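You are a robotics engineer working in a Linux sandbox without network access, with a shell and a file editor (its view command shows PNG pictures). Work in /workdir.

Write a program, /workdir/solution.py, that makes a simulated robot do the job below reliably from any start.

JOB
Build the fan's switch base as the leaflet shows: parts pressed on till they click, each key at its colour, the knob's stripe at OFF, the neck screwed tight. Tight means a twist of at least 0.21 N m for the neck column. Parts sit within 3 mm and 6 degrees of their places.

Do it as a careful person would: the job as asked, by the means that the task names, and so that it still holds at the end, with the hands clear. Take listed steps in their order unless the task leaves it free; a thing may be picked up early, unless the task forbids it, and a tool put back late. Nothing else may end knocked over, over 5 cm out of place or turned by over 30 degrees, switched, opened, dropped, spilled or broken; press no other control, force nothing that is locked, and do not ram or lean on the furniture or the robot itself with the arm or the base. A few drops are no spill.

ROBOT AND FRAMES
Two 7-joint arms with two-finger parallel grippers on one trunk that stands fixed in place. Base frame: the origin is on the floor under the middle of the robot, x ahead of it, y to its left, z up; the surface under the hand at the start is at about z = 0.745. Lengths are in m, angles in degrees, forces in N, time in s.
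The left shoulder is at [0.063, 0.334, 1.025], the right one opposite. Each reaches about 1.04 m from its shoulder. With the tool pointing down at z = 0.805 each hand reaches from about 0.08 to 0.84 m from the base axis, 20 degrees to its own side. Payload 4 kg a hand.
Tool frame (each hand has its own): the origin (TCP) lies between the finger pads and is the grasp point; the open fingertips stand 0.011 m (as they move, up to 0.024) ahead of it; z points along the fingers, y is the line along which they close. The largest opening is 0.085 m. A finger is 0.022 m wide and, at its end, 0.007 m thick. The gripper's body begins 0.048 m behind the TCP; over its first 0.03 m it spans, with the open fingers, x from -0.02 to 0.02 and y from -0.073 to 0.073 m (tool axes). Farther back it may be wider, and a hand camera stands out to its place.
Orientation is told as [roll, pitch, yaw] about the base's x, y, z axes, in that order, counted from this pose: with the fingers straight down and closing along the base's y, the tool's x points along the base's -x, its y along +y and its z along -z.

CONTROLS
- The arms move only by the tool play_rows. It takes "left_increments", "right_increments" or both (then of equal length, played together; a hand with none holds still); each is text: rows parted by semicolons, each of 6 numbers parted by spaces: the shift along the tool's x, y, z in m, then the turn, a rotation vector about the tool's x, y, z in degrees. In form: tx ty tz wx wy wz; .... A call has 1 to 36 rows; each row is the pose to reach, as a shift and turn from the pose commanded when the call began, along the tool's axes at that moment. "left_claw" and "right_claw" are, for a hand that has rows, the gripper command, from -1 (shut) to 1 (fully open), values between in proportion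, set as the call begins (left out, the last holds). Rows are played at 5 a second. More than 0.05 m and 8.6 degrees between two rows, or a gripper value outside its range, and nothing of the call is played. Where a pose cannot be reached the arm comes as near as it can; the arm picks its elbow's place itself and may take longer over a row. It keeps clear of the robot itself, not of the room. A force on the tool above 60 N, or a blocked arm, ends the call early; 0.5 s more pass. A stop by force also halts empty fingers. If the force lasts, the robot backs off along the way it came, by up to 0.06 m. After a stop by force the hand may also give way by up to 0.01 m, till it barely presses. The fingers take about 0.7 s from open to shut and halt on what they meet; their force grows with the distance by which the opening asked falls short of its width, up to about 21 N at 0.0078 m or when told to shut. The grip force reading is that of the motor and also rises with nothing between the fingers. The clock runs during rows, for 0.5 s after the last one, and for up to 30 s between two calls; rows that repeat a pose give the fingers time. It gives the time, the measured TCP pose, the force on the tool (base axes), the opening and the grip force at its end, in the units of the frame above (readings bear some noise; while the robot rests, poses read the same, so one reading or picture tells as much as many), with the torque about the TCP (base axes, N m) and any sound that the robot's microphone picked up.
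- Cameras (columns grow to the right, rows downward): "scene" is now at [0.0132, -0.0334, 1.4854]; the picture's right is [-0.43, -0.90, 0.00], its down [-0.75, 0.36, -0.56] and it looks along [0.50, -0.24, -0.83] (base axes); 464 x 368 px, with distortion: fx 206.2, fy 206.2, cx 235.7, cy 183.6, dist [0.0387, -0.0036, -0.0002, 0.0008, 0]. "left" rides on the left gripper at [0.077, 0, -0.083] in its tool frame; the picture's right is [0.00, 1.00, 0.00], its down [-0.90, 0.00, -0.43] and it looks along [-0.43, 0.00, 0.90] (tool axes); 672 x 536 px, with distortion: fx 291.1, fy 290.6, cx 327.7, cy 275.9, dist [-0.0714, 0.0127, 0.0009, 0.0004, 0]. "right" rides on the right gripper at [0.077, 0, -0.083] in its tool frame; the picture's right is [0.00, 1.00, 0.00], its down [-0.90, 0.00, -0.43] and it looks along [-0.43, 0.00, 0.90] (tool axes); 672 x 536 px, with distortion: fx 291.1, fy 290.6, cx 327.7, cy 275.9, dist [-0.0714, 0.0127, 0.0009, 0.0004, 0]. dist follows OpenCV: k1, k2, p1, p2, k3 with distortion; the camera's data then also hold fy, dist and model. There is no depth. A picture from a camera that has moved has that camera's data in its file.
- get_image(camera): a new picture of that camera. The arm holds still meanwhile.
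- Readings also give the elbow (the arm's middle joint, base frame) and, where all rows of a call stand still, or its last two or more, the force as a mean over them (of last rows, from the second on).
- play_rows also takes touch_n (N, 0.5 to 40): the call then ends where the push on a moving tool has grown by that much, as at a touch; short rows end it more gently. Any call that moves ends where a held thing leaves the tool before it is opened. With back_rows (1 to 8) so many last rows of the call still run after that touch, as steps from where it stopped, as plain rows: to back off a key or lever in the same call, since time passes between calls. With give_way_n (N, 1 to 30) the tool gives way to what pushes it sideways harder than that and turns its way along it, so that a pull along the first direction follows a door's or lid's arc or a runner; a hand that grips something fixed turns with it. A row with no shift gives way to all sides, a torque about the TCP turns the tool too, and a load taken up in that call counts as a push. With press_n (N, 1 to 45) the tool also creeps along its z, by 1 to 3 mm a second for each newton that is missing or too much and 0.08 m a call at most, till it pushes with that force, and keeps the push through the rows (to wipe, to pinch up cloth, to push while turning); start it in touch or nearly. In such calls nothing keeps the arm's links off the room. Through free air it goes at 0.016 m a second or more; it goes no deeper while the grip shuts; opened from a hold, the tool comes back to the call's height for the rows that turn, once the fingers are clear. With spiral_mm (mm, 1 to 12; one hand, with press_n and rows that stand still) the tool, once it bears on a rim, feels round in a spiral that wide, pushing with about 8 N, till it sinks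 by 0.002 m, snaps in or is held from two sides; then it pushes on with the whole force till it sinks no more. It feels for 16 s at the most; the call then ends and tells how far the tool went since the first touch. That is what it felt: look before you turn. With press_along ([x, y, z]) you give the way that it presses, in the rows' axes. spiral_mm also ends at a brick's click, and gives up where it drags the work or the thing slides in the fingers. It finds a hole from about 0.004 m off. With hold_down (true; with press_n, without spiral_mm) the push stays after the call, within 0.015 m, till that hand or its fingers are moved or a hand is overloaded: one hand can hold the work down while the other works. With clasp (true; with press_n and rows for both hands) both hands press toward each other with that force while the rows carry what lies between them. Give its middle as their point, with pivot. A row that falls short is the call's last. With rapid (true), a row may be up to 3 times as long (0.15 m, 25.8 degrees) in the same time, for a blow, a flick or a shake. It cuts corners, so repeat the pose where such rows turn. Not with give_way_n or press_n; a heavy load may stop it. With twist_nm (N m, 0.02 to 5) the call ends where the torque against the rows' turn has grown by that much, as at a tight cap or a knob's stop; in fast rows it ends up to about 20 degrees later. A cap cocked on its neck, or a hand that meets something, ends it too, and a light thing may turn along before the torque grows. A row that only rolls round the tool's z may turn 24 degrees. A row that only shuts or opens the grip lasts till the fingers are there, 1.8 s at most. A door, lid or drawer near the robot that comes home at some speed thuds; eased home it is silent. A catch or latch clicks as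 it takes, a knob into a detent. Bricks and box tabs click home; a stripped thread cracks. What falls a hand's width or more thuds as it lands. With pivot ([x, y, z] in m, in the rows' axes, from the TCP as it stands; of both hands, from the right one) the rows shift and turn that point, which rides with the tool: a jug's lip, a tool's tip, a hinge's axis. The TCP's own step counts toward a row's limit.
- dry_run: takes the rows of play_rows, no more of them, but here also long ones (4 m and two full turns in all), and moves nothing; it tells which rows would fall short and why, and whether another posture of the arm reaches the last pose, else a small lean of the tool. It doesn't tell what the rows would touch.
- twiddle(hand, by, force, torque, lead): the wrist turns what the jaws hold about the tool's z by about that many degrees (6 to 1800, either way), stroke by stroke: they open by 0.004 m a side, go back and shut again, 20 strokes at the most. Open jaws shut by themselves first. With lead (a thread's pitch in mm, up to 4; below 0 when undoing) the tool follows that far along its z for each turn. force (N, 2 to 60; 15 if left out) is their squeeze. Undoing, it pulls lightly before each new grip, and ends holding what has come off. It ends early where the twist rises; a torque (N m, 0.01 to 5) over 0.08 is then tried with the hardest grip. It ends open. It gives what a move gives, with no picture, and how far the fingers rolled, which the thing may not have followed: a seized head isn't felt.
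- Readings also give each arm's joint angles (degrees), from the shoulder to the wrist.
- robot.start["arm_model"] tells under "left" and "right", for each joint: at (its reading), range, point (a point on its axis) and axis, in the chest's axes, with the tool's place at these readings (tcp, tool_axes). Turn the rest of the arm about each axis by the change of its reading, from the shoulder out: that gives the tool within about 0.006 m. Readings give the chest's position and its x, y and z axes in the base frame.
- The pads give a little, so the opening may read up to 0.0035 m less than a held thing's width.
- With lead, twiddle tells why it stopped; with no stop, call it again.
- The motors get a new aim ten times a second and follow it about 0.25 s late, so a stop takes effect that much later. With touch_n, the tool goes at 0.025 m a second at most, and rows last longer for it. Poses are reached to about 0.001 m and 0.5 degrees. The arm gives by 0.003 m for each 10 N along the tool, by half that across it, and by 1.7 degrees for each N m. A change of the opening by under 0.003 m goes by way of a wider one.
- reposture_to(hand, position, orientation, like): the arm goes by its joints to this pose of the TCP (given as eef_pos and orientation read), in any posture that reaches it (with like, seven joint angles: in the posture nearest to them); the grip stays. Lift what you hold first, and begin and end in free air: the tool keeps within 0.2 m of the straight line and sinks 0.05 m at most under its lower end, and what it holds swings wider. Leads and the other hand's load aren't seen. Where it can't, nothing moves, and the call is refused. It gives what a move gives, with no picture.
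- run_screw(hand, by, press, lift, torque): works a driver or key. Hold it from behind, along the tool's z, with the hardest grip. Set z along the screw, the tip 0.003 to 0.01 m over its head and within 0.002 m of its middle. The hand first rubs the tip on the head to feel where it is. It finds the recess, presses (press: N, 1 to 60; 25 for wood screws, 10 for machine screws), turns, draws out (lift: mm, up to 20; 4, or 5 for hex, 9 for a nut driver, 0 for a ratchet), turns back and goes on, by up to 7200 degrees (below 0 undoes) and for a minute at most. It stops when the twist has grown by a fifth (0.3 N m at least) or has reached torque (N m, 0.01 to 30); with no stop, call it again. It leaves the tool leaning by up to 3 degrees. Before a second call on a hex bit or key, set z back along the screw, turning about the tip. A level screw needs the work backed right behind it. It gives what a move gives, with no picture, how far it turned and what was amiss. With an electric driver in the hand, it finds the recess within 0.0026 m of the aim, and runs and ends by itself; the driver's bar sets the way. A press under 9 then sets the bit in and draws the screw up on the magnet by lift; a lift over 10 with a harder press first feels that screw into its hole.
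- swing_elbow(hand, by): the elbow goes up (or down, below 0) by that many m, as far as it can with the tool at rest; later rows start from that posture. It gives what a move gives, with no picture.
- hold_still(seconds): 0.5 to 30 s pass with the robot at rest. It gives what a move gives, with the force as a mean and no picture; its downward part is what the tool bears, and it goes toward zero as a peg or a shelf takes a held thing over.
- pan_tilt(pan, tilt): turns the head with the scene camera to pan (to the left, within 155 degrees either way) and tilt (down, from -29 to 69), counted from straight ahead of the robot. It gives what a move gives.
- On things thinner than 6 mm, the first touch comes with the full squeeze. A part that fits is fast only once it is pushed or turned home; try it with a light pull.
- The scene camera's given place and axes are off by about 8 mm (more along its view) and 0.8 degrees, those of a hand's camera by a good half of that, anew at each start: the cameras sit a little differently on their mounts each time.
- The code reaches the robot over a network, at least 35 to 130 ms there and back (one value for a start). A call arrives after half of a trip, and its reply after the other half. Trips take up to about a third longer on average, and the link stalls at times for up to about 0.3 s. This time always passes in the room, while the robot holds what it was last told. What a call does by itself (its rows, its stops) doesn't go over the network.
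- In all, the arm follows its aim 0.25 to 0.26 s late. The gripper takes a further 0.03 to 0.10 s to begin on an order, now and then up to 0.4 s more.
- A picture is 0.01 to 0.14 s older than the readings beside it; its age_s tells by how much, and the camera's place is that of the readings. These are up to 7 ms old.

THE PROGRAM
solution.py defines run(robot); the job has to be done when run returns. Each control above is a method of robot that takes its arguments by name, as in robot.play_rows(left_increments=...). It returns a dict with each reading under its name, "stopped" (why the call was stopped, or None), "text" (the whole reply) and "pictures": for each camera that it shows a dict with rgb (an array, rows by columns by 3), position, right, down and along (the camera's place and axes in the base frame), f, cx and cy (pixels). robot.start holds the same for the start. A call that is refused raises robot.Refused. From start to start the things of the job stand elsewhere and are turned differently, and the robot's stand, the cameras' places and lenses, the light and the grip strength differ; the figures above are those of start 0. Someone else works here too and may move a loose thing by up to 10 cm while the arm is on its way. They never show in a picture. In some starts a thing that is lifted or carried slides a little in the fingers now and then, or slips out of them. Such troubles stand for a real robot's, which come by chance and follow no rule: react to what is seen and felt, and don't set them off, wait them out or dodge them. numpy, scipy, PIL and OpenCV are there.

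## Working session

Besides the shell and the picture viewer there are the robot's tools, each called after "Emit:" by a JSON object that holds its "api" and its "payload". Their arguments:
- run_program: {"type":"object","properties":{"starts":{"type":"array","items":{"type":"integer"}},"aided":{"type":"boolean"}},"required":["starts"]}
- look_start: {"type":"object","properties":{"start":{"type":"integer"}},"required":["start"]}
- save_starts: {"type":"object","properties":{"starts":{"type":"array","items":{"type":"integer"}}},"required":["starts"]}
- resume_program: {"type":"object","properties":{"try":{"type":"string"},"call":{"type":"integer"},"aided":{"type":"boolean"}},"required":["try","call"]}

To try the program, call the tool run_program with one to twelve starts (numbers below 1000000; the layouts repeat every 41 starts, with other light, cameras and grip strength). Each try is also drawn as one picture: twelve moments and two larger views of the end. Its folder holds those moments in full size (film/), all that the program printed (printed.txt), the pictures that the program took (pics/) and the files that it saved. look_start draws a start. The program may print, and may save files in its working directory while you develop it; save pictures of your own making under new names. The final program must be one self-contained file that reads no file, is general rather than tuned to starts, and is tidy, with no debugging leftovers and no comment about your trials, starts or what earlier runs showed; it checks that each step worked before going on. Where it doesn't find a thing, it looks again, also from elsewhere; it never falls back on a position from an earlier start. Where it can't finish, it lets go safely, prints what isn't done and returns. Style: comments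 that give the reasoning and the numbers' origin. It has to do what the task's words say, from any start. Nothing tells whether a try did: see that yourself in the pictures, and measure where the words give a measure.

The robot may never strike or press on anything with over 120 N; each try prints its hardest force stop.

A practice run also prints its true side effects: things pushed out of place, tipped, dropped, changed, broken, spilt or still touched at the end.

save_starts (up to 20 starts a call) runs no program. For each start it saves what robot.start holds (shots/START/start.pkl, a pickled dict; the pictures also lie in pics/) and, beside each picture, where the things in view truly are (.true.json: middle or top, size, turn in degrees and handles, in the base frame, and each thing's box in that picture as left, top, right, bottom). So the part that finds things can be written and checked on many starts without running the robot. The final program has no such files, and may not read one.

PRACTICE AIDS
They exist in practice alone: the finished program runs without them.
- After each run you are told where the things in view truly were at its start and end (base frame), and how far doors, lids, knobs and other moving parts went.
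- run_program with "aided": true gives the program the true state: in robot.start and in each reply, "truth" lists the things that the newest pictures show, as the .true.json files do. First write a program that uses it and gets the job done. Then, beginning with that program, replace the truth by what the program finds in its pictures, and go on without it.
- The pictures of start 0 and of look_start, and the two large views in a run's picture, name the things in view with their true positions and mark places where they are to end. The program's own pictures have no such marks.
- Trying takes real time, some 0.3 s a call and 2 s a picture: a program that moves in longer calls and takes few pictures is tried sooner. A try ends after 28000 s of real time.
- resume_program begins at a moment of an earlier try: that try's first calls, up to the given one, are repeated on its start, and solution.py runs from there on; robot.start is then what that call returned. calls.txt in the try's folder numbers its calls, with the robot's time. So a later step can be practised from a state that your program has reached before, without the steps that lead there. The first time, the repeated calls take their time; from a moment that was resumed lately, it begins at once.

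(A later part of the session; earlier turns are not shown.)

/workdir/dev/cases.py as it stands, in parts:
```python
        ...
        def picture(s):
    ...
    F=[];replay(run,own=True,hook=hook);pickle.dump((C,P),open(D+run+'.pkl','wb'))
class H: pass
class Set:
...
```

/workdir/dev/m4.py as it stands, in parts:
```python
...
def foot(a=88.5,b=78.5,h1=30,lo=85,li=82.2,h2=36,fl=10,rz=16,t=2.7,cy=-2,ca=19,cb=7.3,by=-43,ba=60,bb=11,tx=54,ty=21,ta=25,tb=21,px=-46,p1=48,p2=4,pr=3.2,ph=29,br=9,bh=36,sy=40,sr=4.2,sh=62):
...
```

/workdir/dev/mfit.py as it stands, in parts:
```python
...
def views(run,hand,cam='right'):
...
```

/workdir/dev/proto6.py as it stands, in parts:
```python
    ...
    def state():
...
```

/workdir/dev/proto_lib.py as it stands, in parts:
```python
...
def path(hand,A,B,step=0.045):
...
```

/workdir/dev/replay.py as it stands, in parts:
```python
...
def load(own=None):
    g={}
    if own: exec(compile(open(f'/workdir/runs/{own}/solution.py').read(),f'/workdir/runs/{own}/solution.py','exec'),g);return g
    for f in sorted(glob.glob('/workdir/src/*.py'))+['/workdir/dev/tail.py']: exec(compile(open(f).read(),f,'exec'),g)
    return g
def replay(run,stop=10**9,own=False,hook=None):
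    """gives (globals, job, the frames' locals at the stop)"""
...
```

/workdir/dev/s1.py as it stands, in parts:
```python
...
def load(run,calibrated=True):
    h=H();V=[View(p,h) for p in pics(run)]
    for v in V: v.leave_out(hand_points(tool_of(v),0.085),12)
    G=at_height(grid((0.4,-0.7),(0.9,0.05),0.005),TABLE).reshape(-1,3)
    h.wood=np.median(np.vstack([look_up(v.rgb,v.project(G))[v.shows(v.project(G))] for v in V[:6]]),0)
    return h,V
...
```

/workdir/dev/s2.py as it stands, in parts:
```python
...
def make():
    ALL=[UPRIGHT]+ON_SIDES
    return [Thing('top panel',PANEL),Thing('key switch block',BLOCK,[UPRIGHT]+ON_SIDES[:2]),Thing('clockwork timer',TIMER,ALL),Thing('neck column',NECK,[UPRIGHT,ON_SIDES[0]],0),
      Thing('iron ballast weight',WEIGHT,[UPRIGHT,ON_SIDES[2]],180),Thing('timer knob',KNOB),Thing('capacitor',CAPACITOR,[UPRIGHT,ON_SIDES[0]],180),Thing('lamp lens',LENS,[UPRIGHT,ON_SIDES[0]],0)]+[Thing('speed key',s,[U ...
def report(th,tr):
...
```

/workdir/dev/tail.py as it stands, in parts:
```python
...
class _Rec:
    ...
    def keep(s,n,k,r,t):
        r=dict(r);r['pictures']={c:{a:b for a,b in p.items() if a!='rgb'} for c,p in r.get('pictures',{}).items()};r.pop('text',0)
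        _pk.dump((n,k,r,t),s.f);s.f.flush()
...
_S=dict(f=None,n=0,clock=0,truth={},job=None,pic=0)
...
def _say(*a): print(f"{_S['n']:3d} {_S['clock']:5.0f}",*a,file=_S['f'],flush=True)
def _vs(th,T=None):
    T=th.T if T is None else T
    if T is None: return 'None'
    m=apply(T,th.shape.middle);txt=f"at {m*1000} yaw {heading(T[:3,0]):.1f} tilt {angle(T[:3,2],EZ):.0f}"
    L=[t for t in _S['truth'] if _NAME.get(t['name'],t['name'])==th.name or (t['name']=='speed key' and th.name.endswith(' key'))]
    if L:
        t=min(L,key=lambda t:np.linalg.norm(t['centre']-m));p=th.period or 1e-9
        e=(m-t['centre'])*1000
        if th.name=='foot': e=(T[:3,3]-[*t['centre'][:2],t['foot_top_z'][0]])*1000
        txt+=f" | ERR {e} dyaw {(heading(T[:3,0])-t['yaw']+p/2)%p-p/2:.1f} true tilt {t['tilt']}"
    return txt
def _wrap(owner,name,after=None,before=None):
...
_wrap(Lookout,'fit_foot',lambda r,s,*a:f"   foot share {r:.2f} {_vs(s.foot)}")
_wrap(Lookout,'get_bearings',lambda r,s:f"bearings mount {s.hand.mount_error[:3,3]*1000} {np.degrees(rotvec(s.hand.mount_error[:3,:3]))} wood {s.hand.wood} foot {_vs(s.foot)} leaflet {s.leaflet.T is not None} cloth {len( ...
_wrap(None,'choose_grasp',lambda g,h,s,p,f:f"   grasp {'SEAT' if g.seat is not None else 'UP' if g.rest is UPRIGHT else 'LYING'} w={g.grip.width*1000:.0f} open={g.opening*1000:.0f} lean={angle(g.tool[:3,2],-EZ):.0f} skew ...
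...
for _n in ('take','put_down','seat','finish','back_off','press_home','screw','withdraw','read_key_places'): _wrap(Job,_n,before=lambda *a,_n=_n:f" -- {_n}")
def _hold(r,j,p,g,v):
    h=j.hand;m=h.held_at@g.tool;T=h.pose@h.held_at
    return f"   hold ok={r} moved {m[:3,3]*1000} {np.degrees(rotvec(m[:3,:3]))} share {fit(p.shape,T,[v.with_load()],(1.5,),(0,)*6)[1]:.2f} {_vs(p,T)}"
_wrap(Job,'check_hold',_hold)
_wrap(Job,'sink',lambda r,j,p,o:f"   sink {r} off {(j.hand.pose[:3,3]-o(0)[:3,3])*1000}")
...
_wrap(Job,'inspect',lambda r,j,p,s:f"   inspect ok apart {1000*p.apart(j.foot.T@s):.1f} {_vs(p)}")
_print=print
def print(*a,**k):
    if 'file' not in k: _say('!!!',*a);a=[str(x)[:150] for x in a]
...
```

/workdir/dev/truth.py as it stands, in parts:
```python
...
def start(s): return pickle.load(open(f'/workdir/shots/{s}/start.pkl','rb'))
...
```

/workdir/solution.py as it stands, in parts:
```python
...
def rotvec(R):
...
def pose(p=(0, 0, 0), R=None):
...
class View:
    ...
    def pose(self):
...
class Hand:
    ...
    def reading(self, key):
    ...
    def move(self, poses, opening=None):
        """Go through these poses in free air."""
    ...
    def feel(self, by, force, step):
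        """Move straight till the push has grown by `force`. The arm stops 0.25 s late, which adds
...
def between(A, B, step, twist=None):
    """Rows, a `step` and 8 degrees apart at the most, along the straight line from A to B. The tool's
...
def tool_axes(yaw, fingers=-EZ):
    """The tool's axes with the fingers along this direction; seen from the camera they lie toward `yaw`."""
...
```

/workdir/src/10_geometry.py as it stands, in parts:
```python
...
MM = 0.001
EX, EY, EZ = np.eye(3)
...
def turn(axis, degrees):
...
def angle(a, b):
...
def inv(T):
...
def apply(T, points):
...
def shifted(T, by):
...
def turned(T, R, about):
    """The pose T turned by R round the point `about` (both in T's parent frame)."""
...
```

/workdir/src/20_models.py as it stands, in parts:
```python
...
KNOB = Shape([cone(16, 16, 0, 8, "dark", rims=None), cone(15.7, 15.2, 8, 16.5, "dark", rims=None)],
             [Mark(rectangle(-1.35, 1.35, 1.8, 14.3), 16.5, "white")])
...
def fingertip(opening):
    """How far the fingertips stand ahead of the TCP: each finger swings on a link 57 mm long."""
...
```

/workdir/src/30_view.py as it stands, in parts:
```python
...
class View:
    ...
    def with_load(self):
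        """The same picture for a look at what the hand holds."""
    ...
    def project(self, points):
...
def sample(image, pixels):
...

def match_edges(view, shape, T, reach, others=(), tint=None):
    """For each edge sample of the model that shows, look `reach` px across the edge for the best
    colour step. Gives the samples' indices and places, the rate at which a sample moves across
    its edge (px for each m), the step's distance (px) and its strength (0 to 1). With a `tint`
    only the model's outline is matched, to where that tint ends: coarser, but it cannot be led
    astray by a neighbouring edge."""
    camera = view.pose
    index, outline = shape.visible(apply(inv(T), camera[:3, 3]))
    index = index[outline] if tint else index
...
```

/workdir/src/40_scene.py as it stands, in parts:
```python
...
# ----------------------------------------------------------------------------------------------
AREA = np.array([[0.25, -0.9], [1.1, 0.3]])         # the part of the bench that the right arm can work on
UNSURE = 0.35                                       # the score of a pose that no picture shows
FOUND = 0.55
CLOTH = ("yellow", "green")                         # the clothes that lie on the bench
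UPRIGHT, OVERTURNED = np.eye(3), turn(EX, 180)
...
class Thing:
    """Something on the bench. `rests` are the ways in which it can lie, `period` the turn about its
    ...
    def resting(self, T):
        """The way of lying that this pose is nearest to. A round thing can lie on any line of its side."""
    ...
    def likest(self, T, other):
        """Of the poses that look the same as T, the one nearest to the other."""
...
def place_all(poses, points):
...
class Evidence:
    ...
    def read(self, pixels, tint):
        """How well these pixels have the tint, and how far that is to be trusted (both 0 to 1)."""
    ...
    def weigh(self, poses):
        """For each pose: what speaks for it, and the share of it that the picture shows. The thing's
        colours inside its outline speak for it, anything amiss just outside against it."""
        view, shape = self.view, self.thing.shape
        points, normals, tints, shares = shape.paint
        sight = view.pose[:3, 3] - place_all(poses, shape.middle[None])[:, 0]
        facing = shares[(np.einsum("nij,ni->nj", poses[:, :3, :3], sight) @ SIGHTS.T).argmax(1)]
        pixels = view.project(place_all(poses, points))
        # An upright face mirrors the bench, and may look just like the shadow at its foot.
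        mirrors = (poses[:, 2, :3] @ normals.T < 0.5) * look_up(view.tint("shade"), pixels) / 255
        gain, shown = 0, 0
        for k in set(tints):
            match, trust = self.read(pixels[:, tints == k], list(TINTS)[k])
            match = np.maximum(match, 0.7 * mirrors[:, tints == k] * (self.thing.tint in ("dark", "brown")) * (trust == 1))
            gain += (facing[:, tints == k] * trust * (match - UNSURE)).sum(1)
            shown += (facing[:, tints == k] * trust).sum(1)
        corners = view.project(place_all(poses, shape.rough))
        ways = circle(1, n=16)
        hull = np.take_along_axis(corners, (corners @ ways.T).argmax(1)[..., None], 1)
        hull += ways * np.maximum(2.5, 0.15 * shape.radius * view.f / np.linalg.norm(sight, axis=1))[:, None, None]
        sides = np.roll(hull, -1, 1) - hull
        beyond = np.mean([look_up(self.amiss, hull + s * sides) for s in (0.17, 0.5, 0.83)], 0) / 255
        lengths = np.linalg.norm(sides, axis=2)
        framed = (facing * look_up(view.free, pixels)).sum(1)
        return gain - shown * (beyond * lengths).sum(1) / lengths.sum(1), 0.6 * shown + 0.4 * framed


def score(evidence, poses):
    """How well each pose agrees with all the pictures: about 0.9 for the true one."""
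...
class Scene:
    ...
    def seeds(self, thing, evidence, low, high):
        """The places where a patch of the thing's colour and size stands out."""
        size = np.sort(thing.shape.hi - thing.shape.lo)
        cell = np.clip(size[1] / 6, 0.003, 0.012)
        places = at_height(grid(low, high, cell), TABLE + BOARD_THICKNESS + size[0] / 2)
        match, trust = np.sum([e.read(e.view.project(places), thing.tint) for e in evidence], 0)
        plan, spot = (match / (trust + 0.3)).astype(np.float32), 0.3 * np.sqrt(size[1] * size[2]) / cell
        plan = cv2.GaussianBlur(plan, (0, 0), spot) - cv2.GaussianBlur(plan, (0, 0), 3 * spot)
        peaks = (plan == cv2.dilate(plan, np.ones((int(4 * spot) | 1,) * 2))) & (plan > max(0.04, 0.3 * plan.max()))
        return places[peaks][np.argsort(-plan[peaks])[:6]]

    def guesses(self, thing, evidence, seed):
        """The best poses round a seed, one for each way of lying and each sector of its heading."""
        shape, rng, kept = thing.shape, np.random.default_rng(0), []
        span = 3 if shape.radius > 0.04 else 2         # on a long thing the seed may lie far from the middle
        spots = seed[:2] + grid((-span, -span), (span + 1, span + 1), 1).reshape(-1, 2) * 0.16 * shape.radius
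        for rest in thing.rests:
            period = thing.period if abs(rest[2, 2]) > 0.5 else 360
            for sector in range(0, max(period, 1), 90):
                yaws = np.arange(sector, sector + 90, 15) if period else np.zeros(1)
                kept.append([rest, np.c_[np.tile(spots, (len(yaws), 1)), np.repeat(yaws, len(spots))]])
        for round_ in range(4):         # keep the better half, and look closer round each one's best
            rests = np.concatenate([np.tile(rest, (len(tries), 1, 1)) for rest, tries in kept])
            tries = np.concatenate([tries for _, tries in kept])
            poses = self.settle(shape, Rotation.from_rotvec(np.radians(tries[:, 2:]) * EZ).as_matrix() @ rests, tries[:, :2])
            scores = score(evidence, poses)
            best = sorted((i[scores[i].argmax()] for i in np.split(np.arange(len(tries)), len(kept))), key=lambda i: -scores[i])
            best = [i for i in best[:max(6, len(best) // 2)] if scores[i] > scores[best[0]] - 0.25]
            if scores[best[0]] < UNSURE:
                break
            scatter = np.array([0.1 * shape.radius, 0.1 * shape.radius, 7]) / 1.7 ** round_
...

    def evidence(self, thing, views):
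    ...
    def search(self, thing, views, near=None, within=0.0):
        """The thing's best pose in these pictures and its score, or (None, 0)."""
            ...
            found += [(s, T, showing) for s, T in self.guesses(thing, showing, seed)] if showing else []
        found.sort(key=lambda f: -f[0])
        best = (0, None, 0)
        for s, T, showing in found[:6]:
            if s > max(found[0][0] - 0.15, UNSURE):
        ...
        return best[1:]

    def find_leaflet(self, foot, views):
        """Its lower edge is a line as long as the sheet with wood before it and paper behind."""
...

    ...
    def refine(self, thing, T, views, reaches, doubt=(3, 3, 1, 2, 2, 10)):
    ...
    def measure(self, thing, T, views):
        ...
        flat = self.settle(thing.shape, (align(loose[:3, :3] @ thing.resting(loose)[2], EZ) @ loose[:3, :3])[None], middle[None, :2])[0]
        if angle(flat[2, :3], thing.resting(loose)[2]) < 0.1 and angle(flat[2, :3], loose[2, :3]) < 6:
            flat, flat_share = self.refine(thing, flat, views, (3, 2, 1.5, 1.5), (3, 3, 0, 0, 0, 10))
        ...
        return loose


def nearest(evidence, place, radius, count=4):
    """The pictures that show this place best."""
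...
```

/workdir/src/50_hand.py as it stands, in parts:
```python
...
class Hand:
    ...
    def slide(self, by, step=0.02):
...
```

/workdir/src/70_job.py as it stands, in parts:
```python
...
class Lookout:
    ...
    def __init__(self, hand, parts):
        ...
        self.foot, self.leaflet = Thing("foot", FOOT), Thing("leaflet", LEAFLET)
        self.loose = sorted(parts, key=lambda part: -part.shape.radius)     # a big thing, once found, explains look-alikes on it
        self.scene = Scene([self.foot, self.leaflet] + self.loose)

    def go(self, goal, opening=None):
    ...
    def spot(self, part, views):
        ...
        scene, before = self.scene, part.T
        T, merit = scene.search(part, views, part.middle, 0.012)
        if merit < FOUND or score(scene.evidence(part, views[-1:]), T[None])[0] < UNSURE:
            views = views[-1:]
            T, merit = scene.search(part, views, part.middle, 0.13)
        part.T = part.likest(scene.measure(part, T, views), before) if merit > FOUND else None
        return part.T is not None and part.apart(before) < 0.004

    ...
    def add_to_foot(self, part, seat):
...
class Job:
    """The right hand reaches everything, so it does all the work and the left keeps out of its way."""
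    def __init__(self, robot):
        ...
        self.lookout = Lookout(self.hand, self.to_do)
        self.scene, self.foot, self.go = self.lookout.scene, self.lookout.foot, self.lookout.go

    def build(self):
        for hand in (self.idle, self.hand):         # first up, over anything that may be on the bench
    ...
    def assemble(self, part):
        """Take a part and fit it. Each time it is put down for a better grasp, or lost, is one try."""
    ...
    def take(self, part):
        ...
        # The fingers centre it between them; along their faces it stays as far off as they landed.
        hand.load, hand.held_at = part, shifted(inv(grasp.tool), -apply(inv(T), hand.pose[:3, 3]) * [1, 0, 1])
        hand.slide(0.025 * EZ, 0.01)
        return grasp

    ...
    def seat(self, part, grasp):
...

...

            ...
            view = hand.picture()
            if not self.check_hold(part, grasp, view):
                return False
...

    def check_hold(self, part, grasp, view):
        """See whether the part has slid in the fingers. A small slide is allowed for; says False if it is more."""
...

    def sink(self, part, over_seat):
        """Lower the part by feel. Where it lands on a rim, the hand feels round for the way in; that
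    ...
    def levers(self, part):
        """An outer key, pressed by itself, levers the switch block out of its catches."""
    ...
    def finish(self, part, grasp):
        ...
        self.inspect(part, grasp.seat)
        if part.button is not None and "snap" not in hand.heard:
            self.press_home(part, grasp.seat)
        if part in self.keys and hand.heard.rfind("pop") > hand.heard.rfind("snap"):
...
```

```bash
cd /workdir; python - <<'EOF'
p='/workdir/src/40_scene.py';s=open(p).read()
old=s[s.index('        plan = cv2.GaussianBlur(plan, (0, 0), spot) - '):s.index('    def guesses')]
new='''        plan, long = cv2.GaussianBlur(plan, (0, 0), spot), int(4 * thing.shape.radius / cell) | 1
        # Whatever runs on for twice the thing's length is a wall or an edge.
        plan -= np.maximum(*(cv2.morphologyEx(plan, cv2.MORPH_OPEN, np.ones(line)) for line in ((1, long), (long, 1))))
        peaks = (plan == cv2.dilate(plan, np.ones((int(4 * spot) | 1,) * 2))) & (plan > max(0.04, 0.25 * plan.max()))
        return places[peaks][np.argsort(-plan[peaks])[:7]]

'''
s=s.replace(old,new)
s=s.replace('''        found.sort(key=lambda f: -f[0])
        best = (0, None, 0)
''','''        if thing.T is not None and (showing := nearest(evidence, thing.middle, thing.shape.radius)):
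            found.append((score(showing, thing.T[None])[0] + 0.05, thing.T, showing))
        found.sort(key=lambda f: -f[0])
        best = (0, None, 0)
''')
s=s.replace("0.7 * mirrors[:, tints == k]","0.8 * mirrors[:, tints == k]")
old=s[s.index('        if angle(flat[2, :3], thing.resting(loose)[2]) < 0.1'):s.index('def nearest')]
new='''        if angle(flat[2, :3], thing.resting(loose)[2]) < 0.1:
            flat, flat_share = self.refine(thing, flat, views, (3, 2, 1.5, 1.5), (3, 3, 0, 0, 0, 10))
            if flat_share > share - 0.08 - 0.15 * (angle(flat[2, :3], loose[2, :3]) < 6):
                return flat
        return loose


'''
s=s.replace(old,new)
open(p,'w').write(s)
p='/workdir/src/70_job.py';s=open(p).read()
s=s.replace("key=lambda part: -part.shape.radius)  ","key=lambda part: -np.prod(part.shape.hi - part.shape.lo))  ")
old=s[s.index("        T, merit = scene.search(part, views, part.middle, 0.012)"):s.index("        part.T = part.likest(scene.measure")]
new='''        T, merit = scene.search(part, views, part.middle, 0.012)
        if T is not None and score(scene.evidence(part, views[-1:]), T[None])[0] < UNSURE + 0.1:
            merit = 0
        if merit < SURE and (wider := scene.search(part, views[-1:], part.middle, 0.13))[1] > merit + 0.05:
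            (T, merit), views = wider, views[-1:]
'''
s=s.replace(old,new)
open(p,'w').write(s)
p='/workdir/src/40_scene.py';s=open(p).read()
s=s.replace("FOUND = 0.55\n","FOUND, SURE = 0.55, 0.7\n")
open(p,'w').write(s)
p='/workdir/dev/s2.py';s=open(p).read()
s=s.replace("Thing('timer knob',KNOB),","Thing('timer knob',KNOB),")
open(p,'w').write(s)
EOF
cd dev; (python s2.py 017_start{7,9,11,12,13,16} > /tmp/o1; python cases.py test 019_start39 019_start37 >> /tmp/o1 ) &  (python s2.py 017_start{20,22,25,26,30,31} > /tmp/o2; python cases.py test 019_start33 >> /tmp/o2); wait; cat /tmp/o1 /tmp/o2
```

```text
017_start7 board 0.84 [-0.08 -0.  ]
    0.81 0.74 0.80 0.83 0.91 0.88 0.75 0.88 0.86 0.91 0.90 0.79
017_start9 board 0.76 [-0.14  0.44]
    0.84 0.80 0.76 0.88 0.92 0.89 0.79 0.91 0.89 0.87 0.90 0.86
017_start11 board 0.88 [-0.03 -0.13]
    0.77 0.76 0.67 0.92 0.89 0.83 0.73 0.87 0.69 0.77 0.91 0.79
017_start12 board 0.73 [-0.03  0.49]
    0.84 0.84 0.86 0.89 0.90 0.88 0.80 0.87 0.85 0.91 0.93 0.87
017_start13 board 0.76 [-0.03  0.1 ]
    0.83 0.84 0.84 0.88 0.87 0.85 0.75 0.91 0.87 0.87 0.91 0.88
017_start16 board 0.77 [-0.07  0.21]
    0.80 0.81 0.80 0.82 0.85 0.87 0.80 0.79 0.75 0.84 0.87 0.78
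  019_start39 #1 panel pics [7, 8, 9] w=0.0 0.79 (was 0.80) e=[ 0.1 -3.5  0.8] tilt 1/0 dyaw 0 BAD
  019_start39 #6 capacitor pics [7, 8, 9] w=0.0 0.65 (was 0.72) e=[ 1.5 -4.5  1.4] tilt 3/0 dyaw 0 BAD
  019_start39 #12 lens pics [7, 8, 9] w=0.0 0.88 (was 0.87) e=[ 1.  -1.2 -1. ] tilt 89/0 dyaw 0 BAD
  019_start39 #29 capacitor pics [27] w=0.012 0.89 (was 0.72) e=[0.9 0.8 0. ] tilt 0/180 dyaw 0 BAD
  019_start39 #30 capacitor pics [27, 28] w=0.012 0.89 (was 0.70) e=[-0.1 -1.5  0. ] tilt 0/180 dyaw 0 BAD
  019_start39 #31 capacitor pics [27, 28, 29] w=0.012 0.88 (was 0.75) e=[ 0.5 -1.   0. ] tilt 0/180 dyaw 0 BAD
019_start39 panel 0.79/0.79 switch 0.82/0.82 neck 0.85/0.85 weight 0.88/0.92 timer 0.78/0.78 capaci 0.65/0.84 red ke 0.82/0.82 white  0.85/0.85 yellow 0.94/0.94 blue k 0.84/0.84 knob 0.85/0.85 lens 0.88/0.88
019_start37 panel 0.76/0.76 switch 0.81/0.81 neck 0.83/0.83 weight 0.89/0.92 timer 0.77/0.77 capaci 0.75/0.79 red ke 0.86/0.86 white  0.75/0.75 yellow 0.87/0.87 blue k 0.82/0.82 knob 0.86/0.86 lens 0.91/0.91
017_start20 board 0.73 [ 0.02 -0.05]
    0.82 0.83 0.72 0.88 0.89 0.90 0.82 0.94 0.86 0.83 0.81 0.89
017_start22 board 0.75 [-0.14  0.08]
    0.84 0.86 0.79 0.81 0.91 0.83 0.72 0.87 0.80 0.91 0.91 0.87
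017_start25 board 0.80 [-0.12  0.23]
    0.79 0.82 0.76 0.85 0.90 0.83 0.74 0.92 0.83 0.93 0.95 0.86
017_start26 board 0.82 [-0.02 -0.24]
    0.78 0.84 0.82 0.85 0.84 0.86 0.74 0.87 0.81 0.88 0.91 0.83
017_start30 board 0.67 [-0.1  -0.01]
    panel     white  e=[-0.33  0.99  0.84] tilt 2/4 dyaw 180 0.76 1.5s
    lens      orange e=[-0.41  0.83 -0.52] tilt 91/0 dyaw 0 0.90 0.8s
    0.76 0.79 0.78 0.85 0.90 0.89 0.78 0.90 0.72 0.89 0.91 0.79
017_start31 board 0.81 [-0.    0.19]
    0.83 0.84 0.72 0.90 0.88 0.88 0.82 0.94 0.86 0.82 0.92 0.88
  019_start33 #6 capacitor pics [7, 8, 9] w=0.0 0.76 (was 0.72) e=[290.9 494.6 -14.4] tilt 90/0 dyaw -71 BAD
  019_start33 #26 capacitor pics [28] w=0.012 0.79 (was 0.78) e=[ 2.6 -1.7 -0. ] tilt 0/0 dyaw -0 BAD
019_start33 panel 0.78/0.82 switch 0.79/0.80 neck 0.82/0.83 weight 0.90/0.92 timer 0.73/0.81 capaci 0.73/0.81 red ke 0.80/0.88 white  0.84/0.90 yellow 0.83/0.89 blue k 0.84/0.84 knob 0.84/0.84 lens 0.91/0.91
```

```bash
cd /workdir; python - <<'EOF'
p='/workdir/src/40_scene.py';s=open(p).read()
s=s.replace('''        peaks = (plan == cv2.dilate''','''        plan *= np.linalg.norm(places[..., :2] - evidence[0].view.hand.shoulder[:2], axis=2) < REACH
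        peaks = (plan == cv2.dilate''')
s=s.replace('''AREA = np.array([[0.25, -0.9], [1.1, 0.3]])         # the part of the bench that the right arm can work on
''','''AREA = np.array([[0.25, -0.9], [1.1, 0.3]])         # the part of the bench that the right arm can work on
REACH = 1.02                                        # and how far from its shoulder, measured level
''')
old=s[s.index("        best = (0, None, 0)\n"):s.index("    def find_leaflet")]
new='''
        def polished(T, showing):
            T, edges = self.refine(thing, T, [e.view for e in showing], (6, 4, 3, 2, 1.5, 1.5)[2 * (thing.shape.radius < 0.05):])
            colour = score(showing, T[None])[0]
            return colour + 0.6 * edges + 0.03 * (T[2, 2] > 0.7), T, colour, showing        # in doubt, a thing stands upright

        fits = [polished(T, showing) for s, T, showing in found[:6] if s > max(found[0][0] - 0.15, UNSURE)]
        if not fits:
            return None, 0
        _, T, _, showing = max(fits, key=lambda f: f[0])
        if thing.period == 360:         # the other way round it has much the same outline
            fits.append(polished(turned(T, turn(thing.resting(T)[2] @ T[:3, :3].T, 180), apply(T, thing.shape.middle)), showing))
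        return max(fits, key=lambda f: f[0])[1:3]

'''
s=s.replace(old,new)
open(p,'w').write(s)

p='/workdir/src/70_job.py';s=open(p).read()
old=s[s.index("    def check_hold"):s.index("    def sink")]
new='''    def note_hold(self):
        """While the part still lies as it was found, note where its edges show: a point on either side
        of each, in tool axes, and the colour step between the two."""
        hand = self.hand
        view = hand.picture().with_load()
        _, points, rate, offset, strength = match_edges(view, hand.load.shape, hand.pose @ hand.held_at, 2.5)
        pixel = rate / (rate ** 2).sum(1, keepdims=True)
        pairs = np.array([points + (offset + side)[:, None] * pixel for side in (-0.7, 0.7)])[:, strength > 0.4]
        self.landmarks = apply(inv(hand.pose), pairs), colour_step(view, pairs[:, None])[0], hand.held_at

    def check_hold(self, view):
        """See whether those edges have moved. A part that has slid a little along the fingers is allowed
        for; says False if it has turned in them or slid far."""
        hand = self.hand
        pairs, before, hand.held_at = self.landmarks
        ways = np.array(list(itertools.product(range(-3, 4), np.arange(0, 14, 0.5), (0, -2, 2, -4, 4, -7, 7, -10, 10, -15, 15))))
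        pad = (fingertip(hand.width) - 0.008) * EZ
        slides = np.array([shifted(turned(np.eye(4), turn(EY, a), pad), [x * MM, 0, z * MM]) for x, z, a in ways])
        kept = np.minimum(colour_step(view, np.array([place_all(hand.pose @ slides, side) for side in pairs])), before) / (before + 3)
        merit = kept.sum(1) * (1 - np.abs(ways) @ [0.015, 0.002, 0.008])         # weight draws a part down, and seldom aside
        best, still = merit.argmax(), np.abs(ways).sum(1).argmin()
        if merit[best] < merit[still] + 3 + 0.04 * len(before):
            return True
        hand.held_at = slides[best] @ hand.held_at
        return abs(ways[best, 2]) < 3 and ways[best, 1] < 7

'''
s=s.replace(old,new)
s=s.replace("if not self.check_hold(part, grasp, view):","if not self.check_hold(view):")
s=s.replace('''* [1, 0, 1])
        hand.slide(0.025 * EZ, 0.01)''','''* [1, 0, 1])
        self.note_hold()
        hand.slide(0.025 * EZ, 0.01)''')
s=s.replace('''        self.scene, self.foot, self.go = self.lookout.scene, self.lookout.foot, self.lookout.go
''','''        self.scene, self.foot, self.go = self.lookout.scene, self.lookout.foot, self.lookout.go
        self.landmarks = None
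''')
open(p,'w').write(s)
p='/workdir/src/30_view.py';s=open(p).read()
s=s.replace('''def match_edges(''','''def colour_step(view, pairs):
    """How much the colour differs between two tables of points."""
    one, other = (sample(view.tone, view.project(points)) for points in pairs)
    return np.linalg.norm(one - other, axis=2)


def match_edges(''')
open(p,'w').write(s)
p='/workdir/dev/s1.py';s=open(p).read()
s=s.replace("h=H();V=","h=H();h.shoulder=np.array([.063,-.334,1.025]);V=")
open(p,'w').write(s)
p='/workdir/dev/cases.py';s=open(p).read()
s=s.replace("class H: pass","class H: shoulder=np.array([.063,-.334,1.025])")
open(p,'w').write(s)
EOF
cd dev; (python s2.py 017_start{7,9,11,12,13,16} > /tmp/o1; python cases.py test 019_start39 019_start37 >> /tmp/o1 ) &  (python s2.py 017_start{20,22,25,26,30,31} > /tmp/o2; python cases.py test 019_start33 >> /tmp/o2); wait; cat /tmp/o1 /tmp/o2 | grep -v "board"
```

```text
    0.81 0.75 0.80 0.83 0.91 0.88 0.75 0.88 0.86 0.91 0.90 0.79
    0.84 0.80 0.76 0.88 0.92 0.89 0.79 0.91 0.89 0.87 0.90 0.86
    0.77 0.76 0.67 0.92 0.89 0.83 0.73 0.87 0.69 0.77 0.91 0.79
    0.84 0.84 0.86 0.89 0.90 0.88 0.80 0.87 0.85 0.91 0.93 0.87
    0.84 0.84 0.84 0.88 0.87 0.85 0.75 0.91 0.87 0.87 0.91 0.88
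    0.80 0.80 0.80 0.82 0.85 0.87 0.80 0.79 0.75 0.84 0.87 0.78
  019_start39 #6 capacitor pics [7, 8, 9] w=0.0 0.65 (was 0.72) e=[ 1.5 -4.5  1.4] tilt 3/0 dyaw 0 BAD
  019_start39 #12 lens pics [7, 8, 9] w=0.0 0.88 (was 0.87) e=[ 1.  -1.2 -1. ] tilt 89/0 dyaw 0 BAD
  019_start39 #29 capacitor pics [27] w=0.012 0.89 (was 0.72) e=[0.9 0.8 0. ] tilt 0/180 dyaw 0 BAD
  019_start39 #30 capacitor pics [27, 28] w=0.012 0.89 (was 0.70) e=[-0.1 -1.5  0. ] tilt 0/180 dyaw 0 BAD
  019_start39 #31 capacitor pics [27, 28, 29] w=0.012 0.88 (was 0.75) e=[ 0.5 -1.   0. ] tilt 0/180 dyaw 0 BAD
019_start39 panel 0.79/0.79 switch 0.81/0.81 neck 0.85/0.85 weight 0.88/0.92 timer 0.78/0.78 capaci 0.65/0.84 red ke 0.82/0.82 white  0.85/0.85 yellow 0.94/0.94 blue k 0.84/0.84 knob 0.85/0.85 lens 0.88/0.88
019_start37 panel 0.77/0.77 switch 0.82/0.82 neck 0.83/0.83 weight 0.89/0.92 timer 0.77/0.77 capaci 0.75/0.79 red ke 0.86/0.86 white  0.75/0.75 yellow 0.87/0.87 blue k 0.82/0.82 knob 0.86/0.86 lens 0.91/0.91
    0.82 0.83 0.72 0.88 0.89 0.90 0.82 0.94 0.86 0.83 0.81 0.89
    0.83 0.86 0.79 0.81 0.91 0.83 0.72 0.87 0.80 0.91 0.91 0.87
    0.79 0.82 0.76 0.85 0.90 0.83 0.74 0.92 0.83 0.93 0.95 0.86
    0.78 0.85 0.82 0.85 0.84 0.86 0.74 0.87 0.81 0.88 0.91 0.83
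    lens      orange e=[-0.41  0.83 -0.52] tilt 91/0 dyaw 0 0.90 1.7s
    0.80 0.79 0.78 0.85 0.90 0.89 0.78 0.90 0.72 0.89 0.91 0.79
    0.82 0.84 0.72 0.90 0.88 0.88 0.82 0.94 0.86 0.82 0.92 0.88
  019_start33 #26 capacitor pics [28] w=0.012 0.79 (was 0.78) e=[ 2.6 -1.7 -0. ] tilt 0/0 dyaw -0 BAD
019_start33 panel 0.78/0.82 switch 0.78/0.80 neck 0.82/0.83 weight 0.90/0.92 timer 0.73/0.81 capaci 0.72/0.80 red ke 0.80/0.88 white  0.84/0.90 yellow 0.83/0.89 blue k 0.84/0.84 knob 0.84/0.84 lens 0.91/0.91
```

```bash
cd /workdir; cat dev/build.py; python - <<'EOF'
p='/workdir/src/70_job.py';s=open(p).read()
s=s.replace('''        if part.button is not None and "snap" not in hand.heard:
            self.press_home''','''        if part.button is not None and "snap" not in hand.heard and not self.levers(part):
            self.press_home''')
open(p,'w').write(s)
p='/workdir/dev/tail.py';s=open(p).read()
old=s[s.index("def _hold("):s.index("_wrap(Job,'check_hold'")]
s=s.replace(old,'''def _hold(r,j,v):
    h=j.hand;m=h.held_at@inv(j.landmarks[2]);T=h.pose@h.held_at
    return f"   hold ok={r} n={len(j.landmarks[1])} moved {m[:3,3]*1000} {np.degrees(rotvec(m[:3,:3]))} {_vs(h.load,T)}"
''')
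s=s.replace('''_print=print
''','''_FIT=[]
_wrap(Lookout,'add_to_foot',lambda r,s,p,seat:_FIT.append((p.name,seat)))
_print=print
''')
open(p,'w').write(s)
EOF
cat > dev/state.py <<'EOF'
# python state.py RUN CALL [extra tails]: builds solution.py that goes on from that call (must be where an assemble begins, or give a tail with its own _rest(job))
import sys,pickle,base64,zlib,subprocess
from replay import *
run,call=sys.argv[1],int(sys.argv[2]);F=[]
def hook(g):
    ad=g['Lookout'].add_to_foot
    def add(s,p,seat): F.append((p.name,seat));ad(s,p,seat)
    g['Lookout'].add_to_foot=add
import os
cache=f'/tmp/state_{run}_{call}.pkl'
if not os.path.exists(cache):
    g,j,loc=replay(run,call,own=True,hook=hook);h=j.hand;S=j.scene
    st=dict(T={t.name:t.T for t in S.things},fitted=F,scene={k:getattr(S,k) for k in ('board','cloth','bench','beyond')},hand={k:getattr(h,k) for k in ('mount_error','wood','aim')},
        seats={k.name:k.seat for k in j.keys},readings={k:v for k,v in h.readings.items() if k not in('truth','pictures')},start={k:v for k,v in h.robot.start.items() if k not in ('truth','pictures')},call=call)
    pickle.dump(st,open(cache,'wb'))
st=pickle.load(open(cache,'rb'));print([f[0] for f in st['fitted']])
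open('/tmp/resume_tail.py','w').write(f'''
import base64,zlib
_ST=_pk.loads(zlib.decompress(base64.b64decode({base64.b64encode(zlib.compress(pickle.dumps(st)))!r})))
_init=Job.__init__
def _restore(j,robot):
    robot.start=_ST['start'];_init(j,robot);j.hand.readings.update(_ST['readings']);P={{t.name:t for t in j.scene.things}};_S['n']=_ST['call']
    for k,v in _ST['scene'].items(): setattr(j.scene,k,v)
    for k,v in _ST['hand'].items(): setattr(j.hand,k,v)
    for k,v in _ST['T'].items(): P[k].T=v
    for k,v in _ST['seats'].items(): P[k].seat=v
    for k,seat in _ST['fitted']: j.lookout.add_to_foot(P[k],seat);j.to_do.remove(P[k])
Job.__init__=_restore
Job.build=lambda j:_rest(j)
''')
subprocess.run(['python','/workdir/dev/build.py','/workdir/dev/tail.py','/tmp/resume_tail.py']+sys.argv[3:],cwd='/workdir')
EOF
cat > /tmp/exp1.py <<'EOF'
def _rest(j):
    h=j.hand
    for k in j.keys:
        if k in j.to_do: j.assemble(k)
    def tell(w):
        _say('   >>',w,'ori',np.round(h.reading('orientation'),2).tolist(),'tq',np.round(h.reading('ft_torque'),2).tolist(),'tips z',round(1000*(h.pose[2,3]-fingertip(h.width)-j.foot.T[2,3]),2))
    T=j.foot.T@pose((0,-0.045,0.058+fingertip(0.080)),tool_axes(-90))
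    j.go(shifted(T,0.03*EZ),0.080);h.move(between(h.aim,shifted(T,0.006*EZ),0.008));tell('over');h.picture();h.heard=''
    h.feel(-0.012*EZ,1.5,0.001);tell('touch')
    for f in (6,12,18,24,30):
        h.feel(-(0.005+0.00055*f)*EZ,f,0.0012);tell(f'push {f}');h.picture() if f in (18,30) else 0
    h.slide(0.02*EZ,0.01);h.picture()
    for p in j.outside: j.assemble(p)
EOF
cd dev; python state.py 019_start33 203 /tmp/exp1.py; tail -5 ../solution.py
```

```text
# python dev/build.py [extra.py]  -> solution.py (src + optional practice-only tail)
import sys,glob
txt=''.join(open(f).read() for f in sorted(glob.glob('/workdir/src/*.py')))
import re
txt=re.sub(r'\n{4,}','\n\n\n',txt)
for e in sys.argv[1:]: txt+='\n\n'+open(e).read()
open('/workdir/solution.py','w').write(txt)
weight: it slipped out of the fingers
capacitor: it is no longer where it was
capacitor: it is no longer where it was
stopped: End('end')
['weight', 'capacitor', 'switch block', 'timer', 'panel', 'neck', 'white key', 'yellow key']
    h.feel(-0.012*EZ,1.5,0.001);tell('touch')
    for f in (6,12,18,24,30):
        h.feel(-(0.005+0.00055*f)*EZ,f,0.0012);tell(f'push {f}');h.picture() if f in (18,30) else 0
    h.slide(0.02*EZ,0.01);h.picture()
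    for p in j.outside: j.assemble(p)
```

Emit:
{"api": "resume_program", "payload": {"try": "019_start33", "call": 203, "aided": true}}

```text
start 33: the program ran to its end; ended at 621 s after 75 calls; force stops 0; side effects: none; picture: runs/020_start33/film.png
truly, at the start (base frame, m): iron ballast weight middle [0.484, -0.232, 0.765], turned 174.0 degrees; top panel middle [0.661, -0.495, 0.764], turned -90.0 degrees; capacitor middle [0.719, -0.303, 0.766], turned 89.0 degrees; key switch block middle [0.542, 0.06, 0.774], turned -113.0 degrees; clockwork timer middle [0.606, -0.137, 0.774], turned -87.0 degrees; neck column middle [0.579, -0.068, 0.796], turned 146.0 degrees; speed key middle [0.556, -0.615, 0.761], turned -111.0 degrees; speed key middle [0.38, -0.408, 0.752], turned 15.0 degrees; speed key middle [0.435, -0.673, 0.752], turned -48.0 degrees; speed key middle [0.532, -0.507, 0.761], turned 29.0 degrees; timer knob middle [0.724, -0.212, 0.762], turned -17.0 degrees; lamp lens middle [0.724, -0.098, 0.761], turned 8.0 degrees; desk fan foot middle [0.613, -0.28, 0.785], turned -90.0 degrees; switch parts board middle [0.613, -0.28, 0.749], turned -90.0 degrees; yellow t-shirt middle [0.561, 0.258, 0.777], its own corners (two of the hem, then the upper outer ends) [[0.54, 0.315, 0.746], [0.587, 0.265, 0.746], [0.551, 0.152, 0.749], [0.525, 0.23, 0.746]], the middle of its top edge [0.528, 0.243, 0.804], 18% lying open
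truly, at the end (base frame, m): iron ballast weight middle [0.64, -0.234, 0.775], turned 90.0 degrees; top panel middle [0.614, -0.28, 0.794], turned -90.0 degrees; key switch block middle [0.571, -0.28, 0.785], turned -90.0 degrees; clockwork timer middle [0.634, -0.332, 0.785], turned -90.0 degrees; neck column middle [0.653, -0.28, 0.847], turned 104.0 degrees; speed key middle [0.569, -0.236, 0.805], turned -90.0 degrees; speed key middle [0.568, -0.265, 0.805], turned 88.0 degrees; speed key middle [0.568, -0.294, 0.805], turned -90.0 degrees; speed key middle [0.568, -0.323, 0.805], turned 90.0 degrees; timer knob middle [0.634, -0.336, 0.804], turned -89.0 degrees; lamp lens middle [0.634, -0.228, 0.801], turned 14.0 degrees; desk fan foot middle [0.613, -0.28, 0.785], turned -90.0 degrees; switch parts board middle [0.613, -0.28, 0.749], turned -90.0 degrees; yellow t-shirt middle [0.561, 0.258, 0.777], its own corners (two of the hem, then the upper outer ends) [[0.54, 0.315, 0.746], [0.587, 0.265, 0.746], [0.551, 0.152, 0.749], [0.525, 0.23, 0.746]], the middle of its top edge [0.528, 0.243, 0.804], 18% lying open
The switch base is built.
```

```bash
cd /workdir; cat runs/020_start33/steps.txt | grep -v "picture" | sed 's/ q6,7=[^ ]*//; s/true tilt/tt/; s/play_ //' | cut -c1-250 | grep -v "search"
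```

```text
203     0 === red key
203     0  -- take
204   496   x9 {'claw': 1.0} p=[ 545.5 -536.7  830.6] F=[ 0.9  0.2 -0.4] w=84.9 sw=-11  
205   496    spot red key same=True at [ 556.1 -614.9  761. ] yaw 69.6 tilt 0 | ERR [ 0.1  0.1 -0. ] dyaw 0.6 tt 0
205   496    grasp SEAT w=28 open=44 lean=0 skew=0 cost=0.2 tip=[0.  0.  2.5] room=30.0
206   498   x6 {'claw': 0.0352941176470587} p=[ 556.2 -614.9  810.8] F=[ 0.5  0.7 -0.5] w=44.1 sw=-13  
207   498    spot red key same=True at [ 556.  -614.8  761. ] yaw 69.6 tilt 0 | ERR [0.  0.2 0. ] dyaw 0.6 tt 0
208   501   x8 {'touch_n': 4} p=[ 557.  -613.9  780.6] F=[ 0.  -0.1 -0.8] w=44.1 sw=-12  
209   502   x1 {'claw': -1.0} p=[ 557.  -614.   780.8] F=[0.3 0.5 0. ] w=28.3 sw=-11  
211   504   x4  p=[ 554.8 -614.7  806.2] F=[-0.8 -0.1 -0.1] w=28.3 sw=-11  
211   504  -- seat
212   507   x13  p=[ 568.7 -235.4  842.5] F=[ 0.7 -0.3 -1.1] w=28.3 sw=-7  
213   507    hold ok=True n=44 moved [0. 0. 0.] [0. 0. 0.] at [ 568.7 -236.4  822.7] yaw 89.7 tilt 0 | ERR [-0.3 -0.4 -0.3] dyaw -0.3 tt 0
213   507    foot share 0.64 at [ 613.2 -279.9  821.5] yaw -90.3 tilt 0 | ERR [0.2 0.1 0. ] dyaw -0.3 tt 0
214   509   x4 {'touch_n': 1.5} p=[ 568.4 -235.8  837.5] F=[ 0.4  0.2 -0.6] w=28.3 sw=-8  
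215   513   x19 {'touch_n': 1.5} p=[ 568.3 -235.5  825.9] F=[0.9 0.2 1.2] w=28.3 sw=-7 TOUCH row 14 
215   513    sink True off [-0.1 -0.3  1.1]
215   513  -- finish
216   514   x1 {'claw': -0.004705882352941337} p=[ 568.3 -235.5  825.9] F=[-0.2  1.  -0.1] w=42.1 sw=-7  
217   515   x4  p=[ 567.9 -235.6  855.4] F=[ 0.1 -0.3  0. ] w=42.1 sw=-7  
218   515    foot share 0.63 at [ 613.  -280.   821.5] yaw -90.2 tilt 0 | ERR [0. 0. 0.] dyaw -0.2 tt 0
218   515    inspect ok apart 0.9 at [ 567.8 -235.6  805. ] yaw 89.9 tilt 0 | ERR [-0.2  0.4 -1. ] dyaw -0.1 tt 0
218   515 === blue key
218   515  -- take
219   519   x9 {'claw': 1.0} p=[ 514.7 -436.3  835.9] F=[ 0.3  1.  -1.3] w=85.2 sw=-7  
220   519    spot blue key same=True at [ 532.2 -506.8  761. ] yaw 29.3 tilt 0 | ERR [0.2 0.2 0. ] dyaw 0.3 tt 0
220   519    grasp SEAT w=28 open=44 lean=0 skew=0 cost=0.3 tip=[0.  0.  2.5] room=30.0
221   522   x10 {'claw': 0.0352941176470587} p=[ 532.8 -507.1  810.9] F=[ 0.5  0.5 -0.8] w=44.1 sw=-18  
222   522    spot blue key same=True at [ 532.3 -506.6  761. ] yaw 29.0 tilt 0 | ERR [0.3 0.4 0. ] dyaw -0.0 tt 0
223   525   x8 {'touch_n': 4} p=[ 531.4 -507.6  781.2] F=[-0.9 -0.3  0.8] w=44.1 sw=-17  
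224   526   x1 {'claw': -1.0} p=[ 531.5 -507.4  781.3] F=[-0.4 -0.2  0.7] w=27.9 sw=-17  
226   528   x4  p=[ 531.5 -507.   805.3] F=[ 0.7 -0.7  0.9] w=27.9 sw=-17  
226   528  -- seat
227   531   x11  p=[ 567.5 -323.4  841.5] F=[-0.1 -0.7 -0.1] w=27.9 sw=-8  
228   531    hold ok=True n=42 moved [0.  0.  2.5] [0. 0. 0.] at [ 567.5 -322.3  818.7] yaw 89.7 tilt 0 | ERR [-0.5 -0.3 -1.3] dyaw -0.3 tt 0
228   531    foot share 0.61 at [ 613.4 -280.1  821.5] yaw -90.2 tilt 0 | ERR [ 0.4 -0.1  0. ] dyaw -0.2 tt 0
229   533   x3 {'touch_n': 1.5} p=[ 568.7 -323.9  839.7] F=[ 1.   0.4 -0.1] w=27.9 sw=-7  
230   536   x18 {'touch_n': 1.5} p=[ 568.3 -323.9  828.8] F=[0.2 0.5 0.5] w=27.9 sw=-7 TOUCH row 14 
230   536    sink True off [0.1 0.6 1. ]
230   536  -- finish
231   537   x1 {'claw': -0.014117647058823568} p=[ 568.3 -323.9  828.7] F=[-1.  -0.8  0.8] w=41.9 sw=-7  
232   539   x4  p=[ 567.6 -325.   858.4] F=[-0.9  0.2 -0.5] w=41.9 sw=-7  
233   539    foot share 0.62 at [ 613.4 -280.2  821.5] yaw -90.2 tilt 0 | ERR [ 0.4 -0.2  0. ] dyaw -0.2 tt 0
233   539    inspect ok apart 1.6 at [ 568.2 -322.   805. ] yaw 89.6 tilt 0 | ERR [ 0.2  1.  -1. ] dyaw -0.4 tt 0
234   544   x16 {'claw': 0.8823529411764706} p=[ 568.5 -279.5  855.6] F=[ 1.1 -0.3 -0.1] w=80.1 sw=6  
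235   546   x5  p=[ 567.8 -279.4  830.9] F=[-0.4 -0.1  1.1] w=80.1 sw=7  
235   546    >> over ori [0.1, -0.2, -179.9] tq [-0.03, -0.01, 0.02] tips z 63.84
237   548   x12 {'touch_n': 1.5} p=[ 568.2 -279.6  826.1] F=[ 0.8 -0.1  0.8] w=80.1 sw=6 TOUCH row 7  
237   548    >> touch ori [0.0, -0.2, -179.9] tq [0.06, 0.01, 0.01] tips z 59.04
238   549   x7 {'touch_n': 6} p=[ 568.6 -279.4  826.1] F=[-0.3  0.   0.9] w=80.5 sw=7 TOUCH row 5  
238   549    >> push 6 ori [0.0, -0.2, -179.9] tq [0.01, -0.02, 0.0] tips z 59.19
239   552   x10 {'touch_n': 12} p=[ 568.7 -279.4  825.9] F=[-0.3 -0.3  3.2] w=80.5 sw=7 TOUCH row 8  
239   552    >> push 12 ori [0.0, -0.2, -179.9] tq [0.02, -0.01, 0.04] tips z 58.99
240   555   x13 {'touch_n': 18} p=[ 568.8 -279.3  823.2] F=[ 0.7 -0.3  0.6] w=85.1 sw=8 TOUCH row 13 {'heard': 'snap, snap'}
240   555    >> push 18 ori [0.0, 0.1, -179.9] tq [0.03, 0.02, -0.03] tips z 58.2
242   558   x16 {'touch_n': 24} p=[ 568.8 -279.6  824.8] F=[-1.6  0.1  5.3] w=80.7 sw=7 TOUCH row 14 
242   558    >> push 24 ori [0.1, 0.4, -179.9] tq [-0.02, 0.06, 0.02] tips z 57.97
243   562   x18 {'touch_n': 30} p=[ 568.7 -281.1  822.9] F=[-1.1 -1.   2. ] w=85.0 sw=6 TOUCH row 15 
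243   562    >> push 30 ori [0.1, 0.1, -179.9] tq [0.06, -0.01, 0.05] tips z 57.86
245   563   x3  p=[ 568.2 -279.5  843.1] F=[-0.5 -0.1  0.5] w=80.4 sw=6  
246   563 === knob
246   563  -- take
247   566   x10 {'claw': 1.0} p=[ 661.9 -163.9  831. ] F=[0.5 0.1 0.5] w=85.3 sw=-5  
248   566    spot knob same=True at [ 724.5 -212.5  762.2] yaw -14.1 tilt 0 | ERR [ 0.5 -0.5  0.2] dyaw 2.9 tt 0
248   566    grasp SEAT w=32 open=48 lean=0 skew=0 cost=0.6 tip=[0. 0. 3.] room=5.8
249   571   x11 {'claw': 0.12941176470588234} p=[ 724.1 -211.   811.5] F=[-0.4  0.   0. ] w=48.4 sw=7  
250   571    spot knob same=True at [ 724.4 -212.5  762.7] yaw -18.2 tilt 6 | ERR [ 0.4 -0.5  0.7] dyaw -1.2 tt 0
251   574   x8 {'touch_n': 4} p=[ 722.8 -211.7  782.3] F=[-0.1  0.1  0. ] w=48.4 sw=1  
252   576   x1 {'claw': -1.0} p=[ 722.7 -211.7  782.2] F=[ 0.5 -0.7 -0.3] w=32.1 sw=2  
254   577   x4  p=[ 723.4 -211.8  807.4] F=[-0.9 -0.4 -0.1] w=32.1 sw=3  
254   577  -- seat
255   582   x20  p=[ 632.3 -335.5  841.8] F=[0.  0.6 0.7] w=32.1 sw=-6  
256   582    hold ok=True n=83 moved [ 0. -0.  0.] [0. 0. 0.] at [ 632.2 -335.6  822.3] yaw -90.2 tilt 0 | ERR [ 0.2 -0.6  0.3] dyaw -1.2 tt 6
256   582    foot share 0.64 at [ 613.5 -280.1  821.5] yaw -90.3 tilt 0 | ERR [ 0.5 -0.1  0. ] dyaw -0.3 tt 0
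257   585   x4 {'touch_n': 2.5} p=[ 633.2 -335.5  837.3] F=[-0.8  0.5 -0.5] w=32.1 sw=-6  
258   587   x11 {'touch_n': 2.5} p=[ 633.8 -336.6  824.5] F=[0.3 0.7 1.2] w=32.1 sw=-6 TOUCH row 9  
258   587    sink True off [ 0.6 -0.4  1.7]
258   587  -- finish
259   589   x10 {'touch_n': 12} p=[ 633.6 -337.   823. ] F=[ 1.1 -0.1  0.1] w=31.7 sw=-7 TOUCH row 9  {'heard': 'snap'}
259   589    push True
260   590   x1 {'claw': 0.07529411764705873} p=[ 633.5 -337.   822.9] F=[ 0.5  0.5 -0.4] w=45.4 sw=-6  
261   592   x4  p=[ 633.2 -335.9  853.4] F=[-0.2  0.2 -0.8] w=45.4 sw=-7  
262   592    foot share 0.65 at [ 613.6 -279.9  821.5] yaw -90.2 tilt 0 | ERR [0.6 0.1 0. ] dyaw -0.2 tt 0
262   592    inspect ok apart 0.6 at [ 633.4 -336.   803.3] yaw -88.2 tilt 0 | ERR [-0.6 -0.  -0.7] dyaw 0.8 tt 1
262   592 === lens
262   592  -- take
263   597   x15 {'claw': 1.0} p=[700.8 -40.5 842.7] F=[ 0.6 -0.4 -0.1] w=85.2 sw=-14  
264   597    spot lens same=True at [724.2 -97.9 761.5] yaw -3.5 tilt 0 | ERR [0.2 0.1 0.5] dyaw -0.0 tt 0
264   597    grasp SEAT w=16 open=32 lean=0 skew=0 cost=0.3 tip=[0.  0.  2.5] room=15.3
265   600   x5 {'claw': -0.24705882352941178} p=[725.  -98.7 810.8] F=[ 0.1  0.6 -1. ] w=31.6 sw=-14  
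266   600    spot lens same=True at [724.  -98.1 761.5] yaw -3.5 tilt 0 | ERR [-0.  -0.1  0.5] dyaw -0.0 tt 0
267   603   x8 {'touch_n': 4} p=[724.5 -98.  781.8] F=[-0.8 -0.7  0. ] w=31.6 sw=-15  
268   604   x1 {'claw': -1.0} p=[724.5 -98.  782.1] F=[-0.5 -0.3  1.2] w=16.0 sw=-12  
270   606   x4  p=[725.1 -97.5 806.6] F=[0.8 0.1 0.1] w=16.0 sw=-13  
270   606  -- seat
271   608   x8  p=[ 634.3 -228.6  836.1] F=[ 0.3 -0.3  0.4] w=16.0 sw=-11  
272   608    hold ok=True n=27 moved [0. 0. 0.] [0. 0. 0.] at [ 634.3 -228.9  815.5] yaw 0.0 tilt 0 | ERR [ 0.3  0.1 -1.5] dyaw -0.0 tt 1
272   608    foot share 0.55 at [ 612.9 -279.9  821.5] yaw -90.2 tilt 0 | ERR [-0.1  0.1  0. ] dyaw -0.2 tt 0
273   611   x4 {'touch_n': 2.5} p=[ 633.5 -228.   831.5] F=[-0.1  0.4 -1.1] w=16.0 sw=-11  
274   613   x9 {'touch_n': 2.5} p=[ 634.  -228.   820.1] F=[ 2.2 -1.2 -0.7] w=16.0 sw=-11 TOUCH row 8  {'heard': 'snap'}
274   613    sink True off [ 0.8 -0.3 -1. ]
274   613  -- finish
274   613    push True
275   614   x1 {'claw': -0.2941176470588236} p=[ 633.1 -226.4  821.1] F=[ 0.2  0.7 -0.1] w=29.9 sw=-11  
276   616   x4  p=[ 634.1 -227.3  851.2] F=[ 0.  -0.6 -0.4] w=29.9 sw=-11  
277   616    foot share 0.60 at [ 613.2 -279.9  821.5] yaw -90.2 tilt 0 | ERR [0.2 0.1 0. ] dyaw -0.2 tt 0
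277   616    inspect ok apart 0.7 at [ 633.5 -228.6  800.5] yaw -0.0 tilt 0 | ERR [-0.5 -0.6 -0.5] dyaw -0.0 tt 0
277   616  -- withdraw
278   621   x18 {'claw': 1.0} p=[ 460.  -455.6 1024.5] F=[-0.5  0.  -0.2] w=85.5 sw=0  
278   621 !!! The switch base is built.
```

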